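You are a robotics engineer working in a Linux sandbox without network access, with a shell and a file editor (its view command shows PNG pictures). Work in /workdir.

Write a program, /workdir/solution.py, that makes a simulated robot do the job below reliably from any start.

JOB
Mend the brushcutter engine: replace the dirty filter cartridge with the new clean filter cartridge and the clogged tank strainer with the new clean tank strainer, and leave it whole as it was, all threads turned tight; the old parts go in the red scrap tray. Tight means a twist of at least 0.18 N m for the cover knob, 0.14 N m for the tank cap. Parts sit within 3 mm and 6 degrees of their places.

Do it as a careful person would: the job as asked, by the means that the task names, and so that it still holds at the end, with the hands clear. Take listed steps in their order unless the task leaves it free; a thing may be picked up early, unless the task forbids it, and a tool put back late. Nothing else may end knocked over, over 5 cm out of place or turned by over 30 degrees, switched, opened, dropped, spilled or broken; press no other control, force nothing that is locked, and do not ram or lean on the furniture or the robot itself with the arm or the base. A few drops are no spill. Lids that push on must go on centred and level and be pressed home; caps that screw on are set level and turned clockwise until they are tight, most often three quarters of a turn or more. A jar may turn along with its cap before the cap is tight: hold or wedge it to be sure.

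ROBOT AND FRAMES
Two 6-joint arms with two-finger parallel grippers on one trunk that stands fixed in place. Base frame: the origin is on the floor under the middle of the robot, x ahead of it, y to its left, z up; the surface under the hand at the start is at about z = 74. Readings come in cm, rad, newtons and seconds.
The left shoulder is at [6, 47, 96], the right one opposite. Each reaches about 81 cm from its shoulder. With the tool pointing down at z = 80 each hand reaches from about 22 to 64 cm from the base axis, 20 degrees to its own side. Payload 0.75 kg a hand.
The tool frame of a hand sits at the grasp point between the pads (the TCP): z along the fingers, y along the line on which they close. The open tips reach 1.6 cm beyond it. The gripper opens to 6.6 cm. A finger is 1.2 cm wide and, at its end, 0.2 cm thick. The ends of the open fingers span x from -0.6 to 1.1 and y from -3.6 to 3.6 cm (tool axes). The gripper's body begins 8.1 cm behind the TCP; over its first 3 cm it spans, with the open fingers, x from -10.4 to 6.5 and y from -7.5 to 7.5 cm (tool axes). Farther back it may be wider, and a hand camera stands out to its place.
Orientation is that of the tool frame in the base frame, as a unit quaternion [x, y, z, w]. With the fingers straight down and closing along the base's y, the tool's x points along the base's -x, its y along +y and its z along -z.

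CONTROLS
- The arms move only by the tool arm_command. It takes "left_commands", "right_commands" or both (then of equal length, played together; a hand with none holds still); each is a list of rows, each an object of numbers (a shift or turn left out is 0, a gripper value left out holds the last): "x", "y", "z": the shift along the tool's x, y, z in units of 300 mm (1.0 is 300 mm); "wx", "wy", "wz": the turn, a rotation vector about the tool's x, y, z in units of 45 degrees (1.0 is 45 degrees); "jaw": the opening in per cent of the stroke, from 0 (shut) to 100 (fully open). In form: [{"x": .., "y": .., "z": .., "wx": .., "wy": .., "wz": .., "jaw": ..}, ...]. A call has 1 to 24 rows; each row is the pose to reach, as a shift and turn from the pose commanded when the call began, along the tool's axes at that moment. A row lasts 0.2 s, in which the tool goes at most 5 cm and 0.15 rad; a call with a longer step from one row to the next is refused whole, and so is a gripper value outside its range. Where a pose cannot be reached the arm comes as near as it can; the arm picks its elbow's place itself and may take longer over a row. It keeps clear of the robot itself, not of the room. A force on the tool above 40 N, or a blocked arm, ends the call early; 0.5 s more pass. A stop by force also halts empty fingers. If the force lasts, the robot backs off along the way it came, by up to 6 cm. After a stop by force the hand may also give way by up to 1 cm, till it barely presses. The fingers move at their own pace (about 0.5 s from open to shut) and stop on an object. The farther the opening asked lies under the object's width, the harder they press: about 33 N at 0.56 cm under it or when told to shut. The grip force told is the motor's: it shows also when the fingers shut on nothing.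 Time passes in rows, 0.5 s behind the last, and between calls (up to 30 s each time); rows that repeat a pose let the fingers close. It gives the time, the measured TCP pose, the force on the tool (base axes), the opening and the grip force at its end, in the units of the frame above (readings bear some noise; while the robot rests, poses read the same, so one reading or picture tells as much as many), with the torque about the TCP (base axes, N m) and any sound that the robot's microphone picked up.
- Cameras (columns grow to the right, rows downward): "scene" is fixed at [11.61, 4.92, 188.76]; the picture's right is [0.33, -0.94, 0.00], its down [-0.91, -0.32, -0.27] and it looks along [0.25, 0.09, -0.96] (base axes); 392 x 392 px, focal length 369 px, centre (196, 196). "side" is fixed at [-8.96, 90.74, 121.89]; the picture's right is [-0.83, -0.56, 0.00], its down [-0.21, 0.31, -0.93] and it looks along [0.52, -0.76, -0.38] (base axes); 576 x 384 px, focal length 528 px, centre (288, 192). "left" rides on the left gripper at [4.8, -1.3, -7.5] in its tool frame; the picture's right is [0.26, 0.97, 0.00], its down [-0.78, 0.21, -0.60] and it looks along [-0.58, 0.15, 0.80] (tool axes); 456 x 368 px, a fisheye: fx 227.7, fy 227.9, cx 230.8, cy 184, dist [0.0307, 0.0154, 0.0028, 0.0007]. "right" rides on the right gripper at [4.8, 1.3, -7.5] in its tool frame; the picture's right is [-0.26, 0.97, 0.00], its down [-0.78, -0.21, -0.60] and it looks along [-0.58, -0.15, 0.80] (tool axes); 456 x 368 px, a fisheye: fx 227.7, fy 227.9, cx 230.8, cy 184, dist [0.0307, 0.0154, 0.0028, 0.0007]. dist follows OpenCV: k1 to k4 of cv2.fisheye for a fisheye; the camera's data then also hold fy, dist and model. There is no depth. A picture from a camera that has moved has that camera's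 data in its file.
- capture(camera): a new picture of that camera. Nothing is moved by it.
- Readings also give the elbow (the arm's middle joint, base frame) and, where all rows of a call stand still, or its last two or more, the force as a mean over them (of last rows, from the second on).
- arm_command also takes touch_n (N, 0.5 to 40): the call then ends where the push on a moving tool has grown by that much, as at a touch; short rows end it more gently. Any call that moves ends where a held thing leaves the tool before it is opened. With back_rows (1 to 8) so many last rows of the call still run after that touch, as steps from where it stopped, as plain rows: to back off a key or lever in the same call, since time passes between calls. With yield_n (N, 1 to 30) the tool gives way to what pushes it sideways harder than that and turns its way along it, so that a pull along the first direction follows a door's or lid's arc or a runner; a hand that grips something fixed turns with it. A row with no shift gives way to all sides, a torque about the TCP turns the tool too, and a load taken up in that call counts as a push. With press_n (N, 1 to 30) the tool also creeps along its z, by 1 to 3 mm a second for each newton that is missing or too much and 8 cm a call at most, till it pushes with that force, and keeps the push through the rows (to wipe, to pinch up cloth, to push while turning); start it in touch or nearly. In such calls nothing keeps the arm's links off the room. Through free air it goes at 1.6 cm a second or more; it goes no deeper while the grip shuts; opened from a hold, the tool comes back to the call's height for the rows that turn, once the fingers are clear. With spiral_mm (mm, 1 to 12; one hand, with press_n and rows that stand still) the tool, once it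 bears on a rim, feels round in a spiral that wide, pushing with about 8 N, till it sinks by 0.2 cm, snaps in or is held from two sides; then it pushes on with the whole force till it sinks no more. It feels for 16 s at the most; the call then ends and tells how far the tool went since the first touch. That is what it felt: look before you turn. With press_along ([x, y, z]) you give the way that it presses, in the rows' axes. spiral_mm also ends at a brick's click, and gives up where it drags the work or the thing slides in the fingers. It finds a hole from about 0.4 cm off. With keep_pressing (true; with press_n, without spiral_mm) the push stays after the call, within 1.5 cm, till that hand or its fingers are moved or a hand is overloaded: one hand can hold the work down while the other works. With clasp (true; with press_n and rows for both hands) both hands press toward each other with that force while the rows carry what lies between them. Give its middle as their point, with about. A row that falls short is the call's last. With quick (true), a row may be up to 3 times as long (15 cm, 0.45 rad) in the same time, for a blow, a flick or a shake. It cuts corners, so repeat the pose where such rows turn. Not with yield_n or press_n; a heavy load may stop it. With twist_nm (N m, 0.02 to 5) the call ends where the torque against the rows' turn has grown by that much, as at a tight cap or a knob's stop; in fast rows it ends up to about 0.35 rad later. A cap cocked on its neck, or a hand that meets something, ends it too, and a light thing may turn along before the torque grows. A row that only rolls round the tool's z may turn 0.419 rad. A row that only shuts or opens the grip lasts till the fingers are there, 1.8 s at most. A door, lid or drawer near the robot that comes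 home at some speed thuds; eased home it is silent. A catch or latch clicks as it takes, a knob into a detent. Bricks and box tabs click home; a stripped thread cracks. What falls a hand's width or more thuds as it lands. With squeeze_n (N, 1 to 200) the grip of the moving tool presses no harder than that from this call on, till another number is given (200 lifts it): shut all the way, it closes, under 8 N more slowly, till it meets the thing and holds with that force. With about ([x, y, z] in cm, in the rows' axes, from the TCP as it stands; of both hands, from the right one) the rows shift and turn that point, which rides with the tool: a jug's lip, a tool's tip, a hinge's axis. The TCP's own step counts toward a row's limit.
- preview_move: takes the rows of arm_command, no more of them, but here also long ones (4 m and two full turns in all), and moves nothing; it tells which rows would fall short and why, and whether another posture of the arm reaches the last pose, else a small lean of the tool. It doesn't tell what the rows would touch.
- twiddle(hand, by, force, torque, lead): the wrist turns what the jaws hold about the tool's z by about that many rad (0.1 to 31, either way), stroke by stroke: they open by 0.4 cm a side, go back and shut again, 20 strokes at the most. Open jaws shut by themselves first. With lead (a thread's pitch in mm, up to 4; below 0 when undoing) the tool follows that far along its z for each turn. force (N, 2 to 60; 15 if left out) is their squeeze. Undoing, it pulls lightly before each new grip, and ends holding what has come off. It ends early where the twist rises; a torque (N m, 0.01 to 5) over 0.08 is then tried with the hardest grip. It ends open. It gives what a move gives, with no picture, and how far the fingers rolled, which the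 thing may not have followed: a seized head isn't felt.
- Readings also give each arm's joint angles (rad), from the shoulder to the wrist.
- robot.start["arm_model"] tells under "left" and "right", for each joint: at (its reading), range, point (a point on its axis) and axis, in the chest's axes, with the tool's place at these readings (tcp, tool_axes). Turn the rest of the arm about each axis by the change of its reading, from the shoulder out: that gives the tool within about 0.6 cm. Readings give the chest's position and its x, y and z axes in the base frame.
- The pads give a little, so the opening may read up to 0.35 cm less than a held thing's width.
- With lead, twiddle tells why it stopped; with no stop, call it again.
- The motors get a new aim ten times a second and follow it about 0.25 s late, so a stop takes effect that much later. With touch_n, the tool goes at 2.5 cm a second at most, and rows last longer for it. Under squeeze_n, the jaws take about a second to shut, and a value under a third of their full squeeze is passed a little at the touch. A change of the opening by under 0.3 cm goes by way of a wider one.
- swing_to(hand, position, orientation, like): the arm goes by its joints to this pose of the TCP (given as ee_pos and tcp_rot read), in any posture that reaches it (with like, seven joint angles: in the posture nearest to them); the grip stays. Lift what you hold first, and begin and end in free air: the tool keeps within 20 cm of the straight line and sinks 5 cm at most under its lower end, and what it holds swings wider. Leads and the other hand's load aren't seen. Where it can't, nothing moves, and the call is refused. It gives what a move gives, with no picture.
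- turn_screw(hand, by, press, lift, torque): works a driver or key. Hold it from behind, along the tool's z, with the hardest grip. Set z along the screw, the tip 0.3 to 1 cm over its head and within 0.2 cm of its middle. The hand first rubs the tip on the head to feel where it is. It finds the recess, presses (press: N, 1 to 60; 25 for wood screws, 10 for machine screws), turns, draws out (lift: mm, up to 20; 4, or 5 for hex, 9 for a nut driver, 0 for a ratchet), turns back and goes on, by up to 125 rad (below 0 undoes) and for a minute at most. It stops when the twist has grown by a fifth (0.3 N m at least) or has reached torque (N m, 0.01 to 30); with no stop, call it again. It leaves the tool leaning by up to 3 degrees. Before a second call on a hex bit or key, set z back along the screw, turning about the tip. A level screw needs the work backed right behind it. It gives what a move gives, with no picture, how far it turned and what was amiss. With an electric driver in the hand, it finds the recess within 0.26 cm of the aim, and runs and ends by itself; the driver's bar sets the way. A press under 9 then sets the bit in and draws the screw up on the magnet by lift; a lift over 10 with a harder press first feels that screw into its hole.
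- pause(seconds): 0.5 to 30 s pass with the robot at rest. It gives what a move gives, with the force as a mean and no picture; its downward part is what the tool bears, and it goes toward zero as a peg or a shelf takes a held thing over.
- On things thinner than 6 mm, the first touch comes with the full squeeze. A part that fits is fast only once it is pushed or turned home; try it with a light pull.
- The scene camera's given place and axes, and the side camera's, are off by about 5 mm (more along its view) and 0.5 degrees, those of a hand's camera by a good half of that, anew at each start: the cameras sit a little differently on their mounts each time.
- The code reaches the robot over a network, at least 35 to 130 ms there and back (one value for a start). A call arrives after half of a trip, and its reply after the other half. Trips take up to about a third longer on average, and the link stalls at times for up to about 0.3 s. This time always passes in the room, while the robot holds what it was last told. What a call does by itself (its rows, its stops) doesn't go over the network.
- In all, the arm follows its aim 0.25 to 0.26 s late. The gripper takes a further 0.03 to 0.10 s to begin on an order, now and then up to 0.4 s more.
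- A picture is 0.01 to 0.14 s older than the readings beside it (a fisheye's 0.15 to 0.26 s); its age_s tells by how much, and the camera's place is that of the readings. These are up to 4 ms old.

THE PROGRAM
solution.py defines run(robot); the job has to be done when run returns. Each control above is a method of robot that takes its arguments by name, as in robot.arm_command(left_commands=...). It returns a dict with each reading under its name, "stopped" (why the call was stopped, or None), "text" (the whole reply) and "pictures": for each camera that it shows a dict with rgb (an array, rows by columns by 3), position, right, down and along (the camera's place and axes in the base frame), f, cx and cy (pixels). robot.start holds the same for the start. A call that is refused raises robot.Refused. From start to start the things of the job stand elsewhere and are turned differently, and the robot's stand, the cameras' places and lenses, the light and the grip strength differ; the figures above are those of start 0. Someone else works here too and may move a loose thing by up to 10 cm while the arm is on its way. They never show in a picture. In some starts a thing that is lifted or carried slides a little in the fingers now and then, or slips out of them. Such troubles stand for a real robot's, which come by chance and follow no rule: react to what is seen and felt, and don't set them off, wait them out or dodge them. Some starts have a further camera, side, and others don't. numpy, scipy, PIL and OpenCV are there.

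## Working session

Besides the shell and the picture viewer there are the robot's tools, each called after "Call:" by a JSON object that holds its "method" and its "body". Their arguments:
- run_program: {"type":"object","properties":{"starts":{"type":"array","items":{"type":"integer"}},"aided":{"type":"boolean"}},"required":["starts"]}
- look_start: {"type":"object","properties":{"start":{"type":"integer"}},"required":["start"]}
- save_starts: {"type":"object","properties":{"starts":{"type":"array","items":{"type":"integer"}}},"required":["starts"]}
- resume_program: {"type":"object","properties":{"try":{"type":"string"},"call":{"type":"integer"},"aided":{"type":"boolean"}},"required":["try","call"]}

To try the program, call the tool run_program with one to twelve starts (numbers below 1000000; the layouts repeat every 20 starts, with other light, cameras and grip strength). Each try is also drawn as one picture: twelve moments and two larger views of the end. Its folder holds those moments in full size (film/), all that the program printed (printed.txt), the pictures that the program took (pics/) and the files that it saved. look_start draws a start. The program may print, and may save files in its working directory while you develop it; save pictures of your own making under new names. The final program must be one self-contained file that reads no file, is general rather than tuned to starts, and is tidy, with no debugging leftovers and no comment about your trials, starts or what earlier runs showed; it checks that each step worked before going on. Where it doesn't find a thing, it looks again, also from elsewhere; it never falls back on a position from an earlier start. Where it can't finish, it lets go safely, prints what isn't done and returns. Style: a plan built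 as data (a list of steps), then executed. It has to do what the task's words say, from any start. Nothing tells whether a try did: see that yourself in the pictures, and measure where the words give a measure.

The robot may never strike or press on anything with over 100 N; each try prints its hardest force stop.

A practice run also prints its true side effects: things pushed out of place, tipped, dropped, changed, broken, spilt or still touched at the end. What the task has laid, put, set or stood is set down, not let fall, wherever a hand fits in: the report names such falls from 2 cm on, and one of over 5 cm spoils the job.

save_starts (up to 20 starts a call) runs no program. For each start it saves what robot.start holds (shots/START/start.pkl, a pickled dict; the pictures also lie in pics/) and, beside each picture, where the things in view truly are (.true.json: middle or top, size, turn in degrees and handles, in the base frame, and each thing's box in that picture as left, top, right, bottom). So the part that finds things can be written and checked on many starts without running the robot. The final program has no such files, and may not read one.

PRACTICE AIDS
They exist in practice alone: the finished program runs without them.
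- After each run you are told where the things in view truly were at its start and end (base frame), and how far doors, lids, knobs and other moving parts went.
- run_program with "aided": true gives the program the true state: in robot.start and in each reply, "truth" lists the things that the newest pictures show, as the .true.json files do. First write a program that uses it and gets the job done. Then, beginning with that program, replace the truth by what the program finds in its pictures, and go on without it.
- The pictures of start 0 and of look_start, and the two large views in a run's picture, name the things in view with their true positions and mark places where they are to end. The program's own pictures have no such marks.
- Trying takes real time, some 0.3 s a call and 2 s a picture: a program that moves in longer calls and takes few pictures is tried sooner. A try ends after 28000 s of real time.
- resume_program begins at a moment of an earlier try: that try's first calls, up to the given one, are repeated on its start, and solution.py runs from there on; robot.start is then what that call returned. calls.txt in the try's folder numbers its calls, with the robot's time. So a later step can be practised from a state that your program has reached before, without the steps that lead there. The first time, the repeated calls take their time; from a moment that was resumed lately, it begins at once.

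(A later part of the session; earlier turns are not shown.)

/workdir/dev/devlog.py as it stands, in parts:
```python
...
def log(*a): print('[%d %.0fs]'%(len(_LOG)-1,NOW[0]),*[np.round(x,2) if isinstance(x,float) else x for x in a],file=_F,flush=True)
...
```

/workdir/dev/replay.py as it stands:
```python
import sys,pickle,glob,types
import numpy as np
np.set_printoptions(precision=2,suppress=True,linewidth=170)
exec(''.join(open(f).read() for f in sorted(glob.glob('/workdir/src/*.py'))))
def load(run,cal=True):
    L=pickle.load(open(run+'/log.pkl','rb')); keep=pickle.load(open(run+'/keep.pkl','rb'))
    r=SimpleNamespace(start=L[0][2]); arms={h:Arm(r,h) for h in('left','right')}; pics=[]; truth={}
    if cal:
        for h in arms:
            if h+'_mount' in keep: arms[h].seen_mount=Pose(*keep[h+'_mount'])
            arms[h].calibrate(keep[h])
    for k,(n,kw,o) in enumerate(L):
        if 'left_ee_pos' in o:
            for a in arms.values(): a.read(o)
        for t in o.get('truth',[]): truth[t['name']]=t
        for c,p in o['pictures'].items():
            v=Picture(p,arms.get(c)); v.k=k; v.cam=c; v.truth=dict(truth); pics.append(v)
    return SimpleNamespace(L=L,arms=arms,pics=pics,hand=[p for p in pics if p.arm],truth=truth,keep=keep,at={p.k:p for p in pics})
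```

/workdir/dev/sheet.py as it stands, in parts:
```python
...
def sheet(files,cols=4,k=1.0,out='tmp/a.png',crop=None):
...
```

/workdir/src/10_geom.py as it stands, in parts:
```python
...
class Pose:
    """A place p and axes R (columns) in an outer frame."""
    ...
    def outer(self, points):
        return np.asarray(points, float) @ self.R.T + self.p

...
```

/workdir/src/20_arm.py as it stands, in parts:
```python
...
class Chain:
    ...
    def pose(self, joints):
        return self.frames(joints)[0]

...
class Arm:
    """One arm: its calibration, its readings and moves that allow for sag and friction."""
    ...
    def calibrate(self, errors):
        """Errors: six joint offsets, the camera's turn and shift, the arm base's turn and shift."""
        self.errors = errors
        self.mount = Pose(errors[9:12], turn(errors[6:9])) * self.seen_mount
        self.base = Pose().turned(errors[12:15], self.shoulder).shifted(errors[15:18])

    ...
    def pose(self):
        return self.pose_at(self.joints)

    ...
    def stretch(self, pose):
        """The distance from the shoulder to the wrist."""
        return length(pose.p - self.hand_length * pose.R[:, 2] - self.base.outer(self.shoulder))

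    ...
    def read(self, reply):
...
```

```bash
cd /workdir && grep -v " sv " runs/009_start9/dev.txt | sed 's/  */ /g; s/, 83.1\]/]/; s/\[ /[/g' | cut -c1-170 | awk 'NR>3 && NR<16 || NR>60 && NR<175'
```

```text
[57 78s] right 25 40
[63 91s] see knob [49.63 -3.75 91.34] 0.6 [-0.03 -0.02] err [0.03 -0.15 -0.06]
[67 95s] see knob [49.6 -3.78 91.36] 0.57 [-0.02 0.01] err [0. -0.18 -0.04]
[70 100s] down [-0.03 0.13 -0.04]
[71 102s] grip [-0.6 0.4 3.2] [-0.33 0.16 -0.08] roll -0.06 3.29 ([49.6, -3.6, 90.5], -81.0, 0) ([48.1, 6.3], -82.0, 0)
[72 104s] turned [-5.5 -3.8 -1.8] [0.06 -0.45 -0.08] roll -0.12 3.29 ([49.6, -3.6, 90.5], -1.0, 0) ([48.1, 6.3], -82.0, 0)
[80 112s] see knob [49.58 -3.8 91.4 ] 0.66 [-0.04 -0. ] err [-0.02 -0.2 -0. ]
[82 115s] grip [0.02 -0.04 0. ] [-5.1 -6.6 -1. ] [0.27 -0.14 0.08] roll 0.04 3.27 ([49.6, -3.6, 90.5], 1.0, 0) ([48.1, 6.3], -82.0, 0)
[83 118s] turned [-4.5 -2.6 -0.4] [0.05 -0.32 -0.03] roll -0.11 3.27 ([49.5, -3.6, 90.5], 81.0, 0) ([48.1, 6.3], -82.0, 0)
[91 126s] see knob [49.55 -3.81 91.44] 0.64 [-0.02 -0.01] err [0.05 -0.21 0.04]
[93 129s] grip [-0.02 0.02 -0.01] [-2.7 -3.5 1. ] [0.02 0.1 0.03] roll -0.02 3.17 ([49.5, -3.6, 90.5], 81.0, 0) ([48.1, 6.3], -82.0, 0)
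[94 132s] turned [-5.8 -3.1 -2.3] [0.02 -0.37 -0.05] roll -0.11 3.1 ([49.5, -3.6, 90.6], 156.0, 0) ([48.1, 6.3], -82.0, 0)
[246 326s] see knob [49.39 -3.91 91.79] 0.64 [-0.03 -0. ] err [-0.01 -0.21 -0.01]
[247 329s] grip [-0.03 -0.06 0.05] [-3. -2.8 0.8] [0.14 -0.06 0.04] roll 0.02 3.28 ([49.4, -3.7, 90.9], -35.0, 0) ([48.0, 6.2], -82.0, 0)
[248 331s] turned [-3.3 -2.3 -2.5] [0.12 -0.35 -0.05] roll -0.10 3.28 ([49.4, -3.7, 90.9], 46.0, 0) ([48.0, 6.2], -82.0, 0)
[252 336s] see knob [49.41 -3.92 91.82] 0.61 [-0.04 0.02] err [0.01 -0.22 0.02]
[255 340s] grip [-0.03 0.03 0.06] [-2.8 -3.3 1. ] [0.07 -0.09 0.03] roll -0.00 3.31 ([49.4, -3.7, 90.9], 47.0, 0) ([48.0, 6.2], -82.0, 0)
[256 342s] turned [-5.2 -2.9 0.1] [-0.03 -0.33 -0.09] roll -0.06 3.31 ([49.4, -3.7, 91.0], 127.0, 0) ([48.0, 6.2], -82.0, 0)
[264 350s] see knob [49.42 -3.92 91.83] 0.63 [-0.04 -0.01] err [0.02 -0.22 -0.07]
[265 352s] grip [0.1 0.06 0.04] [-1.7 -1.1 -0.1] [-0.03 0.03 -0.02] roll 0.01 3.21 ([49.4, -3.7, 91.0], 127.0, 0) ([48.0, 6.2], -82.0, 0)
[266 355s] turned [-7.2 -5.3 0. ] [-0.08 -0.46 -0.07] roll -0.14 3.04 ([49.4, -3.7, 91.0], -160.0, 0) ([48.0, 6.2], -82.0, 0)
[274 363s] see knob [49.37 -3.92 91.86] 0.66 [-0.01 -0.01] err [-0.03 -0.22 -0.04]
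[276 366s] grip [-0.07 0.08 0.03] [3.3 2.6 -0.4] [0.01 -0.02 -0.06] roll 0.06 3.17 ([49.4, -3.7, 91.0], -160.0, 0) ([48.0, 6.2], -82.0, 0)
[277 369s] turned [-4.7 -2.6 0. ] [0.1 -0.32 -0.06] roll -0.08 3.11 ([49.4, -3.7, 91.0], -78.0, 0) ([48.0, 6.2], -82.0, 0)
[285 376s] see knob [49.4 -3.95 91.87] 0.62 [-0.04 0.01] err [0. -0.25 -0.03]
[286 378s] grip [0.11 0.02 0.01] [-5.5 -7.4 -0.1] [0.27 -0.1 0.08] roll 0.04 3.22 ([49.4, -3.7, 91.0], -74.0, 0) ([48.0, 6.2], -82.0, 0)
[287 381s] turned [-3.9 -3.1 -0.4] [0.05 -0.18 -0.07] roll -0.01 3.18 ([49.4, -3.7, 91.0], 7.0, 0) ([48.0, 6.2], -82.0, 0)
[291 386s] see knob [49.41 -3.94 91.89] 0.64 [-0.05 -0.01] err [0.01 -0.24 -0.01]
[292 388s] grip [0.01 0.08 -0.01] [-0.7 -1.6 0.8] [0.08 0.06 0.06] roll -0.02 3.3 ([49.4, -3.7, 91.0], 9.0, 0) ([48.0, 6.2], -82.0, 0)
[293 391s] turned [-6.1 -3.7 -0.1] [0.07 -0.37 -0.04] roll -0.12 3.3 ([49.4, -3.7, 91.0], 90.0, 0) ([48.0, 6.2], -82.0, 0)
[302 399s] see knob [49.34 -3.93 91.95] 0.64 [-0.03 0. ] err [-0.06 -0.23 0.05]
[303 402s] grip [-0.05 0.09 0.1 ] [-1.4 -1.7 1.1] [0.01 0.04 -0.01] roll 0.01 3.29 ([49.4, -3.7, 91.0], 91.0, 0) ([48.0, 6.2], -82.0, 0)
[304 404s] turned [-4.2 -1.5 -1.5] [0.02 -0.22 -0.05] roll -0.05 3.29 ([49.4, -3.7, 91.1], 171.0, 0) ([48.0, 6.2], -82.0, 0)
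[308 409s] see knob [49.4 -3.93 91.97] 0.66 [-0.05 0.01] err [-0. -0.23 -0.03]
[311 412s] grip [-0. 0.01 0.25] [4.4 5.2 -0.3] [0.16 -0.09 0.05] roll 0.02 3.23 ([49.4, -3.7, 91.1], 172.0, 0) ([48.0, 6.2], -82.0, 0)
[312 415s] turned [-7.6 -5.1 0.2] [-0.06 -0.39 -0.07] roll -0.10 3.08 ([49.4, -3.7, 91.1], -116.0, 0) ([48.0, 6.2], -82.0, 0)
[320 423s] see knob [49.41 -3.96 91.97] 0.67 [-0.04 -0.01] err [0.01 -0.26 -0.03]
[323 427s] grip [0.01 -0. -0.27] [3.5 3.1 -1. ] [0. -0.08 -0.01] roll 0.01 3.13 ([49.4, -3.7, 91.1], -114.0, 0) ([48.0, 6.2], -82.0, 0)
[324 430s] turned [-6.4 -4.6 -0.7] [0.04 -0.13 -0.03] roll -0.03 3.11 ([49.4, -3.8, 91.2], -32.0, 0) ([48.0, 6.2], -82.0, 0)
[332 437s] see knob [49.37 -3.95 92. ] 0.66 [-0.01 -0.01] err [0.07 -0.25 -0. ]
[334 440s] grip [-0.05 0.08 0.08] [2.3 5.7 0.5] [-0.07 0.17 -0.03] roll 0.00 3.15 ([49.4, -3.7, 91.1], -26.0, 0) ([48.0, 6.2], -82.0, 0)
[335 443s] turned [-9.5 -7.1 -2.1] [-0.03 -0.04 -0.02] roll 0.00 3.08 ([49.4, -3.7, 91.5], 61.0, 1) ([48.0, 6.2], -82.0, 0)
[340 447s] lift 0.85 [1.9 0.7 -1.2] [0. 0.08 0.01] roll 0.02 3.08 ([49.6, -3.6, 92.1], 61.0, 0) ([48.0, 6.2], -82.0, 0)
[341 448s] lift 1.26 [1.6 0.5 -2.9] [0.07 -0.08 -0.02] roll -0.01 3.08 ([49.8, -3.7, 92.5], 61.0, 1) ([48.0, 6.2], -82.0, 0)
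[342 449s] lift 2.01 [0.2 0.6 -3.5] [0.11 -0.07 -0.05] roll 0.02 3.08 ([49.8, -3.8, 93.2], 61.0, 1) ([48.0, 6.2], -82.0, 0)
[344 452s] out [7.1 7.8 1. ] [-0.03 0.11 0.01] roll 0.02 3.08 ([49.5, -3.4, 95.8], 21.0, 1) ([48.0, 6.2], -82.0, 0)
[347 455s] inhand 0.61 [-1.58 -1.6 ] [-0.42 -0.07 0.18] level 0.62 [-0.22 -0.04 -0.11] err [0.12 -0.14 -0.11] ([49.5, -3.4, 95.9], 21.0, 1)
[353 464s] inhand 0.13 [-4.94 -0.66] [0.47 -0.1 0.67] level 0.14 [0.71 0.03 0.13] err [0. -0.61 -1.07] ([28.1, 2.6, 77.9], 42.0, 1)
[355 467s] set [0. -0.04 -0.34] [-0.9 -3. 1.8] [-0.12 0.03 0.01] roll -0.02 3.08 ([28.1, 2.5, 75.3], 42.0, 1) ([48.0, 6.2], -82.0, 0)
[361 473s] see knob [28.25 2.31 75.69] 0.57 [0.01 0.01] err [0.15 -0.09 -0.11]
[361 473s] parked ([28.1, 2.4, 74.9], 42.0, 0)
[380 496s] see cover [49.43 -3.94 89.65] 0.66 [-0. 0.06] err [0.03 -0.24 0.05]
[383 500s] down [-0.04 -0.07 -0.02]
[384 502s] grip [-4.8 -4.8 0.2] [0.13 -0.04 -0.01] roll 0.04 3.47 ([49.4, -3.7, 86.6], -82.0, 0) ([48.0, 6.2], -82.0, 0)
[385 503s] pull [-0.08 -0.12 0.55] [5.3 5.3 -2.7] [-0.08 0.08 0.01] roll -0.01 3.47 ([49.3, -3.8, 87.1], -82.0, 0) ([48.0, 6.2], -82.0, 0)
[386 504s] pull [-0.09 -0.1 1.71] [1.3 0.5 -3.9] [0.1 -0.14 0.01] roll -0.02 3.47 ([49.3, -3.8, 88.3], -82.0, 0) ([48.0, 6.2], -82.0, 0)
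[387 507s] pull [-0.1 -0.02 8.29] [-0.9 -0.7 -3.6] [0.1 -0.12 -0.01] roll 0.00 3.47 ([49.3, -3.8, 94.8], -82.0, 0) ([48.0, 6.2], -82.0, 0)
[392 511s] inhand 0.67 [0.93 0.79] [0.55 -0.04 0.66] level 0.63 [0.55 -0.04 0.67] err [0.02 -0.22 -0.13] ([49.4, -3.7, 95.1], -82.0, 1)
[398 520s] inhand 0.69 [0.67 1.12] [0.56 -0.01 0.65] level 0.67 [0.58 -0.01 0.63] err [-0.03 -0.15 -0.11] ([28.0, -7.8, 79.2], -65.0, 1)
[400 523s] set [0.05 0.14 0.06] [-2.3 -3.8 8. ] [-0.1 -0.17 -0.04] roll -0.05 3.45 ([28.0, -7.9, 77.0], -65.0, 0) ([48.0, 6.2], -82.0, 0)
[404 526s] see cover [28.01 -8.05 80.13] 0.71 [-0.02 0.09] err [0.01 -0.15 0.03]
[404 526s] parked ([28.0, -7.9, 77.0], -65.0, 0)
[408 532s] dict_keys(['brushcutter engine', 'clean filter cartridge', 'clean tank strainer', 'filter cover', 'cover knob', 'tank cap', 'engine scrap', 'red scrap tray', '
[427 553s] see cart [49.4 -3.92 87.52] 0.78 [0.01 0.02] err [0. -0.22 0.02]
[430 558s] down [0.15 -0.01 -0.02]
[431 559s] grip [-5. -4.8 0.6] [0.1 -0.12 0.02] roll -0.02 5.29 ([49.4, -3.6, 85.8], -82.0, 1) ([48.0, 6.2], -82.0, 0)
[432 560s] pull [-0.02 -0.07 0.56] [2.8 3.6 -2.2] [-0.08 0.09 0.02] roll -0.02 5.28 ([49.3, -3.7, 86.4], -82.0, 1) ([48.0, 6.2], -82.0, 0)
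[433 561s] pull [0.03 -0.15 1.8 ] [0. 0.2 -3.5] [0.09 -0.06 0.01] roll 0.00 5.28 ([49.4, -3.8, 87.6], -82.0, 1) ([48.0, 6.2], -82.0, 0)
[434 563s] pull [-0.05 -0.1 8.33] [0.2 0.5 -2.5] [0.14 -0.07 0.01] roll 0.01 5.28 ([49.3, -3.8, 94.2], -82.0, 1) ([48.0, 6.2], -82.0, 0)
[439 568s] inhand 0.93 [-0.56 0.53] [0.06 -0.03 0.12] level 0.92 [0.07 -0.02 0.09] err [0.04 -0.19 -0.07] ([49.3, -3.6, 94.7], -82.0, 0)
[445 577s] inhand 0.89 [-0.72 0.29] [0.08 -0.03 0.08] level 0.89 [0.08 -0.03 0.08] err [0.14 -0.1 -0.12] ([27.8, 12.3, 77.8], -56.0, 1)
[447 580s] set [0.08 -0.02 -0.05] [-3. -7.9 4.7] [0.08 0.09 0.04] roll 0.01 5.28 ([27.9, 12.1, 75.7], -57.0, 1) ([48.0, 6.2], -82.0, 0)
[452 585s] see cart [28.17 12.06 77.28] 0.94 [0.01 0.02] err [0.17 -0.14 -0.12]
[452 585s] parked ([28.0, 12.2, 75.7], -57.0, 0)
[470 609s] see cart [28.19 12.05 77.29] 0.92 [0. 0.02] err [0.19 -0.15 -0.11]
[473 613s] down [-0.08 0.09 -0.03]
[474 615s] grip [-1.7 -6. 0.8] [0.13 -0.03 0.01] roll -0.00 5.23 ([28.2, 12.1, 75.7], -57.0, 0) ([48.0, 6.2], -82.0, 0)
[475 616s] pull [0.05 0.13 0.81] [3. 6.9 -3.6] [0.09 -0.08 0.02] roll -0.04 5.23 ([28.2, 12.3, 76.5], -57.0, 1) ([48.0, 6.2], -82.0, 0)
[476 617s] pull [0.02 -0.1 1.88] [1.8 4.2 -3.3] [0.13 -0.03 -0.04] roll 0.04 5.23 ([28.2, 12.1, 77.6], -57.0, 1) ([48.0, 6.2], -82.0, 0)
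[477 618s] pull [-0.23 -0.33 3.55] [0. -0.3 -3.4] [0.12 -0.08 -0.01] roll -0.00 5.23 ([28.0, 11.8, 79.3], -57.0, 1) ([48.0, 6.2], -82.0, 0)
[482 623s] inhand 0.99 [-0.18 0.77] [0.23 -0.05 0.05] level 0.99 [0.2 -0.06 0.12] err [0.21 -0.1 -0.11] ([28.0, 11.9, 79.6], -57.0, 1)
[485 628s] inhand 0.92 [-0.22 0.59] [0.23 -0.04 0.06] level 0.92 [0.22 -0.04 0.07] err [0. -0.19 0.02] ([49.5, -4.0, 94.4], -82.0, 0)
[491 634s] fit 7.7 [0.04 -0.03 8. ] [7.3 7.1 1.1] [-0.1 0.09 0.06] roll -0.06 5.24 ([49.4, -3.8, 93.8], -82.0, 0) ([48.0, 6.2], -82.0, 0)
[492 635s] fit 7.0 [-0.04 -0.07 6.68] [2.2 1.4 0.5] [-0.02 0.11 0. ] roll 0.03 5.24 ([49.4, -3.8, 92.5], -82.0, 0) ([48.0, 6.2], -82.0, 0)
[493 636s] fit 6.3 [-0.01 -0.02 6.6 ] [0. -1.5 1.5] [-0.07 0.12 -0.03] roll 0.04 5.24 ([49.4, -3.8, 92.4], -82.0, 0) ([48.0, 6.2], -82.0, 0)
[494 637s] fit 5.6 [-0.04 0.1 5.76] [0.1 1. 2. ] [-0.11 0.05 0. ] roll -0.02 5.24 ([49.4, -3.6, 91.6], -81.0, 0) ([48.0, 6.2], -82.0, 0)
[495 638s] fit 4.9 [0.14 0.04 4.86] [0.8 1.1 0.7] [-0.07 0.12 -0.01] roll 0.02 5.24 ([49.6, -3.7, 90.7], -82.0, 0) ([48.0, 6.2], -82.0, 0)
[496 639s] fit 4.2 [0.01 -0.1 3.94] [5.7 3.9 0.4] [-0.11 0.04 -0.01] roll -0.01 5.24 ([49.4, -3.8, 89.7], -82.0, 0) ([48.0, 6.2], -82.0, 0)
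[497 640s] fit 3.5 [-0.05 -0. 3.52] [1.6 1.3 1.5] [-0.09 0.07 0. ] roll -0.01 5.24 ([49.4, -3.7, 89.3], -82.0, 0) ([48.0, 6.2], -82.0, 0)
[498 641s] fit 2.8 [-0.11 -0.08 2.78] [-0.8 -1.5 0.7] [-0.03 0.09 -0.03] roll 0.05 5.24 ([49.3, -3.8, 88.6], -82.0, 0) ([48.0, 6.2], -82.0, 0)
[499 642s] fit 2.1 [0.15 0.14 2.34] [1.6 0.9 1.5] [-0.09 0.13 0.01] roll 0.00 5.24 ([49.6, -3.6, 88.1], -82.0, 1) ([48.0, 6.2], -82.0, 0)
[500 644s] fit 1.4 [-0.03 0.05 1.43] [2. 1.4 1.1] [-0.12 0.07 0.02] roll -0.03 5.24 ([49.4, -3.7, 87.3], -82.0, 0) ([48.0, 6.2], -82.0, 0)
[501 644s] fit 1.2 [-0.12 -0.02 1.04] [0.2 -2.1 0.9] [0.07 0. 0. ] roll 0.02 5.24 ([49.3, -3.7, 86.9], -82.0, 0) ([48.0, 6.2], -82.0, 0)
[502 645s] fit 0.9 [-0.04 0.03 0.97] [-0.1 0.7 1.5] [-0.09 0.14 -0.02] roll 0.03 5.24 ([49.4, -3.7, 86.8], -82.0, 0) ([48.0, 6.2], -82.0, 0)
[503 646s] fit 0.6 [0.08 -0.13 0.51] [-2.4 -1.1 1.5] [0.06 -0.03 0. ] roll 0.01 5.24 ([49.5, -3.8, 86.3], -82.0, 0) ([48.0, 6.2], -82.0, 0)
[504 647s] fit 0.3 [0.08 -0.04 0.38] [1.3 1. 2.3] [-0.08 0.11 0.01] roll -0.00 5.24 ([49.5, -3.7, 86.2], -82.0, 0) ([48.0, 6.2], -82.0, 0)
[505 648s] fit -0.0 [0.02 -0. 0.1 ] [0.3 -0.3 1.4] [-0.12 0.09 -0.02] roll 0.01 5.24 ([49.4, -3.7, 85.9], -82.0, 0) ([48.0, 6.2], -82.0, 0)
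[506 649s] fit -0.3 [0.06 0.03 -0.02] [-7.2 -7.3 3.3] [0.03 0.02 0.02] roll -0.00 5.24 ([49.5, -3.7, 85.8], -82.0, 0) ([48.0, 6.2], -82.0, 0)
[510 652s] see cart [49.45 -3.95 87.52] 0.76 [-0. -0.01] err [-0.05 -0.25 0.02]
[510 652s] fitted ([49.5, -3.7, 85.8], -82.0, 0)
[516 661s] see cover [27.96 -8.04 80.16] 0.71 [-0.03 0.07] err [-0.04 -0.14 0.06]
[519 665s] down [-0.01 0.01 -0.01]
[520 667s] grip [-0.4 -3.6 0.9] [0.08 -0.07 -0.03] roll 0.02 3.44 ([28.0, -7.9, 77.1], -64.0, 0) ([48.0, 6.2], -82.0, 0)
[521 668s] pull [-0.11 -0.15 0.49] [0.3 1.6 -4.6] [0.12 -0.05 -0.04] roll 0.04 3.44 ([27.9, -8.0, 77.6], -64.0, 0) ([48.0, 6.2], -82.0, 0)
[522 670s] pull [-0.09 -0.09 1.98] [-0.1 -1.1 -3.5] [0.1 -0.08 0.05] roll -0.05 3.44 ([27.9, -7.9, 79.0], -64.0, 0) ([48.0, 6.2], -82.0, 0)
[523 671s] pull [-0.08 -0.03 4. ] [0. -0.2 -3.8] [0.12 -0.06 -0.02] roll 0.02 3.44 ([27.9, -7.9, 81.1], -64.0, 0) ([48.0, 6.2], -82.0, 0)
[528 676s] inhand 0.7 [0.19 1.71] [0.53 -0. 0.65] level 0.67 [0.55 -0.01 0.52] err [-0.04 -0.13 -0.12] ([28.0, -7.8, 81.3], -64.0, 1)
[531 681s] inhand 0.65 [1.96 1.62] [0.66 -0.01 0.58] level 0.61 [0.65 -0.02 0.59] err [0.01 -0.18 0.01] ([49.2, -4.2, 94.5], -75.0, 1)
[538 687s] fit 7.7 [0.01 -0.1 7.39] [1.2 1.2 1.7] [-0.05 0.05 -0.03] roll 0.03 3.35 ([49.4, -3.9, 94.0], -75.0, 0) ([48.0, 6.2], -82.0, 0)
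[539 688s] fit 7.0 [0.12 -0.14 7.14] [1.4 1.7 1.9] [-0.05 0.11 0.02] roll -0.00 3.35 ([49.5, -3.9, 93.7], -75.0, 0) ([48.0, 6.2], -82.0, 0)
[540 690s] fit 6.3 [-0. 0.03 6.24] [1.2 1. 1.2] [-0.1 0.05 0.03] roll -0.04 3.35 ([49.4, -3.7, 92.8], -75.0, 0) ([48.0, 6.2], -82.0, 0)
[541 690s] fit 5.6 [-0.07 0.01 5.39] [4.6 2.7 1.7] [-0.08 0.09 0. ] roll 0.00 3.35 ([49.3, -3.8, 91.9], -75.0, 0) ([48.0, 6.2], -82.0, 0)
[542 692s] fit 4.9 [-0.05 0.02 4.96] [-1.2 -0.6 -0.3] [-0.02 0.06 0.01] roll 0.00 3.35 ([49.3, -3.7, 91.5], -75.0, 0) ([48.0, 6.2], -82.0, 0)
[543 693s] fit 4.2 [0.17 -0.04 4.37] [0.7 1.5 1.3] [-0.09 0.14 -0.03] roll 0.04 3.35 ([49.6, -3.8, 90.9], -75.0, 0) ([48.0, 6.2], -82.0, 0)
[544 694s] fit 3.5 [-0.1 0.07 3.41] [-1. -1.1 -0.6] [-0.03 -0.1 0. ] roll -0.04 3.35 ([49.3, -3.7, 90.0], -75.0, 1) ([48.0, 6.2], -82.0, 0)
[545 695s] fit 2.8 [-0.13 0.05 2.81] [1.4 1.3 1.2] [-0.11 0.08 0.04] roll -0.05 3.35 ([49.3, -3.7, 89.4], -74.0, 0) ([48.0, 6.2], -82.0, 0)
[546 696s] fit 2.1 [0.09 -0. 2.18] [0.3 0.9 2.4] [-0.08 0.12 0.01] roll 0.00 3.35 ([49.5, -3.8, 88.7], -75.0, 0) ([48.0, 6.2], -82.0, 0)
[547 697s] fit 1.4 [0.01 -0.04 1.39] [1.3 1.3 2.6] [-0.12 0.03 0.01] roll -0.04 3.35 ([49.4, -3.8, 88.0], -75.0, 0) ([48.0, 6.2], -82.0, 0)
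[548 698s] fit 1.2 [-0.06 -0.07 0.97] [-3.8 -3.5 -0.9] [0.11 -0.15 0.01] roll -0.02 3.35 ([49.3, -3.8, 87.5], -75.0, 0) ([48.0, 6.2], -82.0, 0)
[549 699s] fit 0.9 [-0. 0.08 0.93] [1.3 1.3 -0.3] [-0.11 0.08 0. ] roll -0.01 3.35 ([49.4, -3.7, 87.5], -74.0, 0) ([48.0, 6.2], -82.0, 0)
[550 699s] fit 0.6 [-0.04 -0.07 0.57] [-2.4 -2.4 -1.2] [0.18 -0.1 0.01] roll 0.02 3.35 ([49.3, -3.8, 87.1], -75.0, 0) ([48.0, 6.2], -82.0, 0)
[551 700s] fit 0.3 [-0.02 0.06 0.49] [1.4 0.9 1. ] [-0.1 0.11 -0.02] roll 0.02 3.35 ([49.4, -3.7, 87.1], -75.0, 1) ([48.0, 6.2], -82.0, 0)
[552 701s] fit -0.0 [0.03 0.04 0.01] [-0.9 -0.7 2.8] [-0.11 0.15 0. ] roll 0.01 3.35 ([49.4, -3.7, 86.6], -75.0, 0) ([48.0, 6.2], -82.0, 0)
[553 702s] fit -0.3 [0.07 0.09 -0.04] [-3.9 -2.3 7.4] [-0.05 0.01 -0.12] roll 0.10 3.34 ([49.4, -3.7, 86.5], -74.0, 0) ([48.0, 6.2], -82.0, 0)
[559 708s] see cover [49.48 -3.93 89.66] 0.65 [-0.01 0.05] err [0.08 -0.23 0.06]
[559 708s] fitted ([49.4, -3.7, 86.5], -74.0, 0)
```

```bash
cd /workdir && grep -v " sv " runs/009_start9/dev.txt | sed 's/  */ /g; s/, 83.1\]/]/; s/\[ /[/g' | cut -c1-150 | awk 'NR>=181' | grep -v -e "see knob" -e " grip " | awk 'NR<14 || NR%3==0 || NR>34'; grep -h dict_keys runs/009_start{9,1}/dev.txt | sed 's/.*\])//' ; python - <<'E'
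import sys; sys.path.insert(0,'/workdir/dev')
from replay import *; from sheet import sheet
r=load('runs/009_start9'); q=load('runs/009_start1')
print([p.k for p in r.hand if 340<p.k<590],[p.k for p in q.hand if 100<p.k<275])
ims=[]
for rr,ks in((r,[347,353,361,380,392,408,439,454,457,485,531]),(q,[113,145,166,216,257])):
  for k in ks:
    p=min(rr.hand,key=lambda p:abs(p.k-k)); im=p.rgb[...,::-1].copy(); cv2.putText(im,str(p.k),(5,20),0,0.7,(0,255,255),2); ims.append(im)
sheet(ims,4,0.9)
E
```

```text
[575 730s] inhand 0.61 [0.15 0.36] [0.62 -0.02 0.34] level 0.57 [0.58 -0.03 0.41] err [0.12 -0.15 -0.07] ([28.1, 2.4, 79.1], 42.0, 0)
[579 736s] inhand 0.53 [-1.11 -1.05] [0.46 -0.05 0.63] level 0.54 [0.56 -0.04 0.46] err [0.05 0.05 -0.17] ([49.5, -4.3, 94.5], 61.0, 0)
[583 741s] fit 1.7 [0. -0.03 1.76] [6.9 4.4 1.2] [-0.12 0.06 0.04] roll -0.02 3.06 ([49.5, -3.9, 92.9], 62.0, 1) ([48.0, 6.2], -82.0, 0)
[584 742s] fit 1.2 [0.07 -0.03 0.86] [5.7 5.2 1.1] [-0.14 0.06 0.03] roll -0.01 3.06 ([49.5, -3.8, 92.0], 61.0, 0) ([48.0, 6.2], -82.0, 0)
[585 743s] fit 0.9 [-0.08 0.01 1.01] [-3.7 -2.2 -2.1] [0.03 -0.15 -0.01] roll -0.05 3.06 ([49.4, -3.8, 92.2], 62.0, 1) ([48.0, 6.2], -82.0, 0)
[586 744s] fit 0.6 [-0.01 0.05 0.34] [-2.9 -0.6 0.3] [0. 0.01 -0.01] roll 0.01 3.06 ([49.4, -3.8, 91.5], 62.0, 0) ([48.0, 6.2], -82.0, 0)
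[587 745s] fit 0.3 [-0.08 -0.01 0.15] [-5.6 -4.5 -1.1] [0.06 -0.13 -0.06] roll 0.00 3.06 ([49.4, -3.8, 91.3], 62.0, 0) ([48.0, 6.2], -82.0, 0)
[588 746s] fit -0.0 [-0.07 -0.01 0.16] [-2.4 -1.5 0.2] [-0.07 0.02 -0.01] roll 0.02 3.06 ([49.4, -3.8, 91.3], 62.0, 0) ([48.0, 6.2], -82.0, 0)
[589 746s] fit -0.3 [-0.05 0.08 -0.08] [-0.6 -2.3 11.5] [-0.26 0.19 0.05] roll 0.03 3.06 ([49.4, -3.8, 91.1], 62.0, 0) ([48.0, 6.2], -82.0, 0)
[592 751s] turned -39.69 [-9.7 -9.2 1. ] [0.26 0.01 0.09] roll 0.03 3.06 ([49.4, -3.8, 91.1], -18.0, 0) ([48.0, 6.2], -82.0, 0)
[605 766s] turned -39.66 [-6.8 -7.5 1.2] [0.18 0.04 0.06] roll 0.03 3.08 ([49.4, -3.8, 91.0], -103.0, 0) ([48.0, 6.2], -82.0, 0)
[616 780s] turned -39.6 [-3.6 -4.5 0.4] [0.19 -0.01 0.1 ] roll -0.01 3.17 ([49.4, -3.8, 91.0], 171.0, 0) ([48.0, 6.1], -82.0, 0)
[627 794s] turned -39.72 [-6.3 -7.7 0.6] [0.16 -0.02 0.07] roll 0.00 3.24 ([49.4, -3.8, 91.0], 87.0, 0) ([48.0, 6.1], -82.0, 0)
[649 822s] turned -39.59 [-2.2 -4.4 0. ] [0.19 -0.06 0.08] roll 0.01 3.26 ([49.5, -3.8, 91.0], -77.0, 0) ([48.1, 6.1], -82.0, 0)
[676 858s] turned -39.6 [-1.5 -3.1 -0.1] [0.1 0.02 0.03] roll 0.02 3.08 ([49.6, -3.8, 90.9], 32.0, 0) ([48.1, 6.1], -82.0, 0)
[707 899s] turned -40.23 [-4.5 -5.9 0.7] [0.28 0.03 0.05] roll 0.08 3.3 ([49.6, -3.8, 90.8], 148.0, 0) ([48.1, 6.1], -82.0, 0)
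[739 940s] turned -39.76 [-1.8 -4.3 0.2] [0.28 -0.04 0.07] roll 0.05 3.1 ([49.6, -3.8, 90.8], -102.0, 0) ([48.1, 6.1], -82.0, 0)
[764 974s] turned -39.94 [-6.4 -8. 0.2] [0.31 0. 0.09] roll 0.05 3.28 ([49.6, -3.9, 90.7], 10.0, 0) ([48.1, 6.0], -82.0, 0)
[793 1012s] turned -40.02 [-4.6 -5.3 0. ] [0.3 -0.15 0.07] roll 0.06 3.12 ([49.6, -3.9, 90.6], 122.0, 0) ([48.2, 6.0], -82.0, 0)
[824 1052s] turned -40.12 [-2.9 -4.3 0.5] [0.4 -0.06 0.07] roll 0.10 3.3 ([49.6, -3.9, 90.5], -132.0, 0) ([48.2, 6.0], -82.0, 0)
[847 1080s] turned -39.68 [-4. -4.5 0. ] [0.32 -0.01 0.12] roll 0.03 3.06 ([49.6, -3.9, 90.5], 69.0, 0) ([48.2, 6.0], -82.0, 0)
[858 1093s] !! {'stopped': 'stopped in row 5 (right hand): the torque grew by the amount asked; the commanded pose is now the measured one', 'stopped 
[858 1093s] turned 14.08 [-2. -0.5 -3.6] [0.04 -0.21 -0.07] roll -0.00 3.09 ([49.6, -3.9, 90.5], 41.0, 0) ([48.2, 6.0], -82.0, 0)
[858 1093s] TIGHTEN
[865 1101s] t 33.28 [6.7 5. 0.5] [-0.1 0.19 0.21] roll -0.12 3.25 ([49.7, -3.9, 90.5], 41.0, 0) ([48.2, 6.0], -81.0, 0)
[866 1103s] t 24.45 [8. 8.1 -2.8] [0.03 0.1 0.05] roll -0.00 3.1 ([49.7, -3.9, 90.5], 41.0, 0) ([48.2, 6.0], -81.0, 0)
[867 1104s] t 17.99 [8.4 7. -0.7] [-0.06 0.26 0.4 ] roll -0.28 3.07 ([49.7, -3.9, 90.5], 40.0, 0) ([48.2, 6.0], -81.0, 0)
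[868 1105s] t 10.81 [6.3 5.9 -1.6] [0.08 0.16 0.51] roll -0.39 3.07 ([49.7, -3.9, 90.5], 36.0, 0) ([48.2, 6.0], -81.0, 0)
[869 1106s] t 3.35 [4.3 3.5 -1.1] [0.06 0.18 0.64] roll -0.51 3.1 ([49.7, -3.9, 90.5], 30.0, 0) ([48.2, 6.0], -81.0, 0)
[870 1108s] t -5.16 [-0.3 -2.1 -2.3] [0.04 0.25 0.55] roll -0.42 3.2 ([49.6, -3.9, 90.5], 28.0, 0) ([48.1, 6.0], -82.0, 0)
[871 1109s] t -13.14 [-1.5 -2.8 -4. ] [0.31 -0.02 0.54] roll -0.38 3.27 ([49.5, -4.0, 90.5], 28.0, 0) ([48.1, 5.9], -82.0, 0)
[872 1110s] t -23.19 [-0.6 -2.6 -4.7] [0.33 -0.02 0.14] roll 0.00 3.13 ([49.3, -4.0, 90.5], 27.0, 0) ([48.0, 5.9], -82.0, 0)
[873 1111s] t -30.35 [-2.2 -2.8 -2.8] [0.23 -0.14 0.24] roll -0.14 3.02 ([49.2, -4.1, 90.5], 27.0, 0) ([47.9, 5.8], -83.0, 0)
[874 1113s] t -37.98 [-1.4 -4.9 -3.8] [0.22 -0.13 0.31] roll -0.19 3.01 ([49.1, -4.2, 90.5], 26.0, 0) ([47.9, 5.8], -83.0, 0)
[875 1114s] end [-3.3 -4.1 -0.2] [0.08 -0.14 0.05] roll -0.02 6.58 ([49.1, -4.2, 90.5], 26.0, 0) ([47.9, 5.8], -83.0, 0)
 {'name': 'dirty filter cartridge', 'centre': [49.4, -3.7, 85.8], 'size': [5.4, 5.4, 3.4], 'yaw': -82.0, 'tilt': 0, 'foot_top_z': [84.1, 87.5]}
 {'name': 'clogged tank strainer', 'centre': [44.5, 18.0, 82.9], 'size': [3.5, 3.5, 4.2], 'yaw': -104.0, 'tilt': 0, 'foot_top_z': [80.8, 85.0]}
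[347, 353, 361, 368, 371, 374, 380, 392, 398, 404, 408, 415, 418, 421, 427, 439, 445, 452, 457, 461, 464, 470, 482, 485, 510, 516, 528, 531, 559, 563, 575, 579] [107, 113, 117, 123, 126, 129, 133, 145, 151, 160, 165, 171, 174, 178, 182, 188, 191, 195, 198, 210, 216, 233, 239, 251, 257, 272]
```

View /workdir/tmp/a.png

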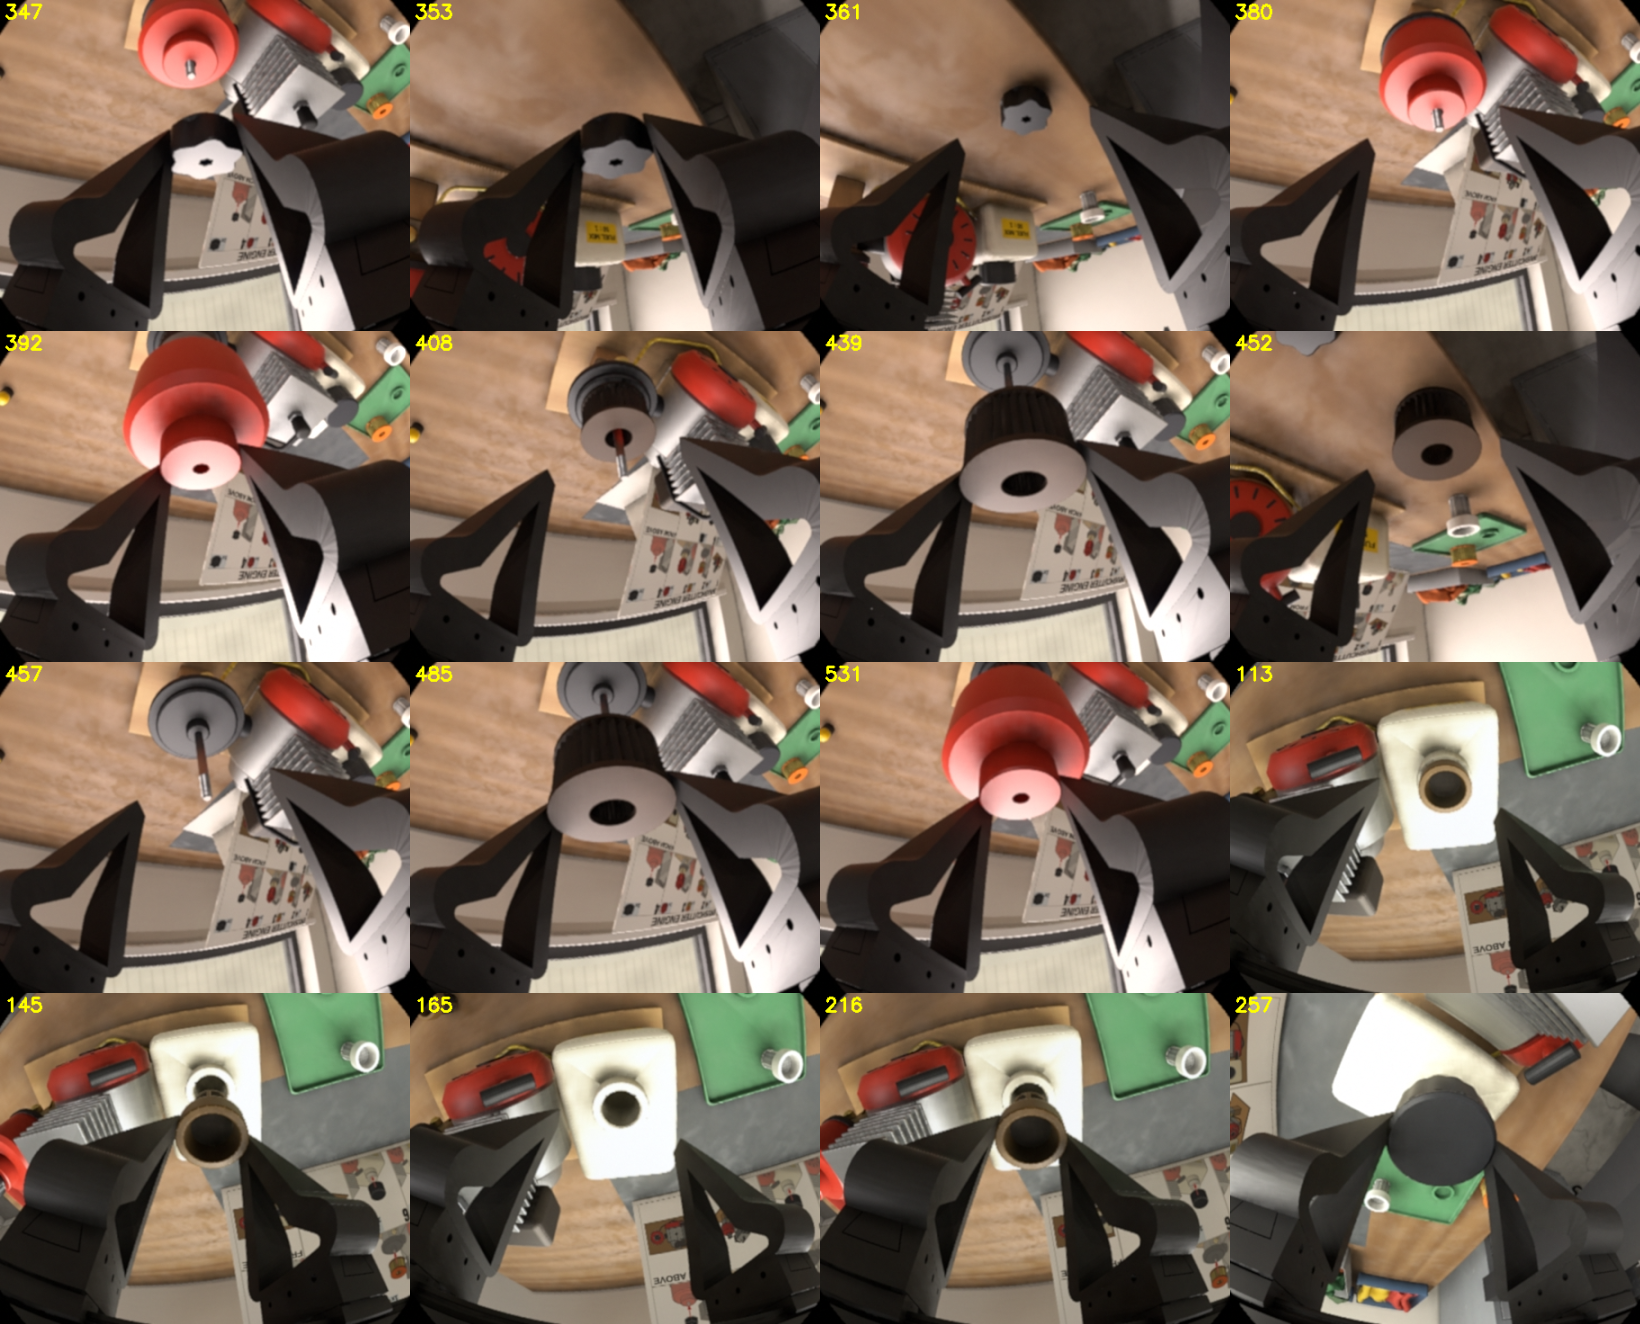

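```bash
cd /workdir && cat > dev/calls.py <<'E'
import sys; sys.path.insert(0,'/workdir/dev')
from replay import *
run,side,name,k0,k1=sys.argv[1:6]
L=pickle.load(open(run+'/log.pkl','rb')); keep=pickle.load(open(run+'/keep.pkl','rb')); a=Arm(SimpleNamespace(start=L[0][2]),side); a.seen_mount=Pose(*keep[side+'_mount']); a.calibrate(keep[side])
for k in range(int(k0),min(len(L),int(k1)+1)):
    n,kw,o=L[k]
    if 'left_ee_pos' not in o: continue
    a.read(o); t=[t for t in o.get('truth',[]) if name in t['name']]; rows=kw.get(side+'_commands',[])
    print(k,n[:5],len(rows),'G',a.pose.outer([.5,0,.9]),'st %.1f'%a.stretch(a.pose),'F',a.force,'T',a.torque,a.opening,a.grip_force,*((t[0]['centre'],t[0]['yaw'],t[0]['tilt']) if t else ()),(o.get('stopped') or '')[:60])
E
python dev/calls.py runs/009_start9 right knob 322 345
```

```text
322 arm_c 1 G [49.39 -3.96 91.78] st 56.7 F [ 0.9  1.  -2.3] T [ 0.06 -0.03  0.05] 6.55 0.1 [49.4, -3.7, 91.1] -115.0 0 
323 arm_c 1 G [49.39 -3.92 91.87] st 56.8 F [ 3.5  3.1 -1. ] T [ 0.   -0.08 -0.01] 3.13 22.1 [49.4, -3.7, 91.1] -114.0 0 
324 arm_c 11 G [49.38 -3.88 91.91] st 56.7 F [-6.4 -4.6 -0.7] T [ 0.04 -0.13 -0.03] 3.11 21.6 [49.4, -3.8, 91.2] -32.0 0 
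325 arm_c 1 G [49.37 -3.86 91.86] st 56.6 F [7.4 6.4 5.5] T [-0.12  0.05  0.02] 3.1 21.4 [49.3, -3.8, 91.1] -32.0 0 
326 arm_c 1 G [49.47 -3.81 92.06] st 56.9 F [-7.5 -6.7 -1.1] T [ 0.08 -0.02 -0.05] 3.1 21.2 [49.4, -3.7, 91.3] -31.0 0 
327 arm_c 1 G [49.4  -3.86 91.84] st 56.7 F [8.2 7.5 4.8] T [-0.09 -0.02  0.05] 3.1 20.7 [49.4, -3.8, 91.1] -31.0 0 
328 arm_c 1 G [49.5  -3.81 92.33] st 57.0 F [-7.1 -7.3 -1.5] T [ 0.06 -0.03 -0.04] 3.1 21.2 [49.5, -3.7, 91.6] -31.0 1 
329 arm_c 1 G [49.56 -3.78 92.38] st 57.2 F [-7.8 -6.1 -0.1] T [ 0.08 -0.05 -0.08] 6.6 0.2 [49.3, -3.7, 91.1] -32.0 0 
330 arm_c 7 G [49.52 -4.01 91.58] st 56.6 F [-5.6 -6.2 -1. ] T [ 0.13 -0.01  0.01] 6.6 0.1 [49.3, -3.7, 91.1] -32.0 0 
331 pause 0 G [49.53 -4.   91.59] st 56.6 F [-3.5 -6.  -0.7] T [ 0.13 -0.04  0.06] 6.6 0.0 [49.3, -3.7, 91.1] -32.0 0 
333 arm_c 1 G [49.41 -4.03 91.45] st 56.6 F [4.3 4.5 1.3] T [-0.01 -0.03  0.04] 6.6 0.1 [49.3, -3.7, 91.1] -32.0 0 
334 arm_c 1 G [48.92 -3.91 90.84] st 56.4 F [2.3 5.7 0.5] T [-0.07  0.17 -0.03] 3.15 22.5 [49.4, -3.7, 91.1] -26.0 0 
335 arm_c 11 G [49.38 -4.21 91.25] st 56.5 F [-9.5 -7.1 -2.1] T [-0.03 -0.04 -0.02] 3.08 19.3 [49.4, -3.7, 91.5] 61.0 1 
336 arm_c 1 G [49.36 -4.33 90.88] st 56.2 F [7.2 6.5 3.7] T [-0.12  0.05  0.07] 3.08 19.4 [49.4, -3.8, 91.1] 61.0 1 
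337 arm_c 1 G [49.43 -4.28 91.47] st 56.4 F [-8.4 -5.6 -1.3] T [ 0.12 -0.06 -0.01] 3.08 19.3 [49.5, -3.7, 91.7] 61.0 1 
338 arm_c 1 G [49.32 -4.31 90.86] st 56.2 F [8.1 7.6 2.8] T [-0.16  0.23  0.06] 3.08 19.4 [49.4, -3.8, 91.1] 61.0 0 
339 arm_c 1 G [49.36 -4.28 91.  ] st 56.5 F [-8.5 -7.9 -1. ] T [ 0.03 -0.05 -0.05] 3.08 20.0 [49.4, -3.7, 91.2] 61.0 0 
340 arm_c 1 G [49.6  -4.18 91.84] st 56.8 F [ 1.9  0.7 -1.2] T [0.   0.08 0.01] 3.08 18.8 [49.6, -3.6, 92.1] 61.0 0 
341 arm_c 2 G [49.81 -4.31 92.26] st 56.9 F [ 1.6  0.5 -2.9] T [ 0.07 -0.08 -0.02] 3.08 19.6 [49.8, -3.7, 92.5] 61.0 1 
342 arm_c 3 G [49.74 -4.38 93.01] st 57.0 F [ 0.2  0.6 -3.5] T [ 0.11 -0.07 -0.05] 3.08 19.4 [49.8, -3.8, 93.2] 61.0 1 
343 arm_c 4 G [49.29 -4.29 94.44] st 57.3 F [ 0.6  1.1 -3.6] T [ 0.06 -0.09 -0.02] 3.08 19.8 [49.3, -3.8, 94.7] 61.0 0 
344 arm_c 4 G [49.2  -3.83 95.61] st 55.5 F [7.1 7.8 1. ] T [-0.03  0.11  0.01] 3.08 19.4 [49.5, -3.4, 95.8] 21.0 1 
345 pause 0 G [49.2  -3.85 95.62] st 55.5 F [ 5.9  6.4 -0.1] T [-0.06  0.1   0.03] 3.08 19.5 [49.5, -3.4, 95.9] 21.0 1 
```

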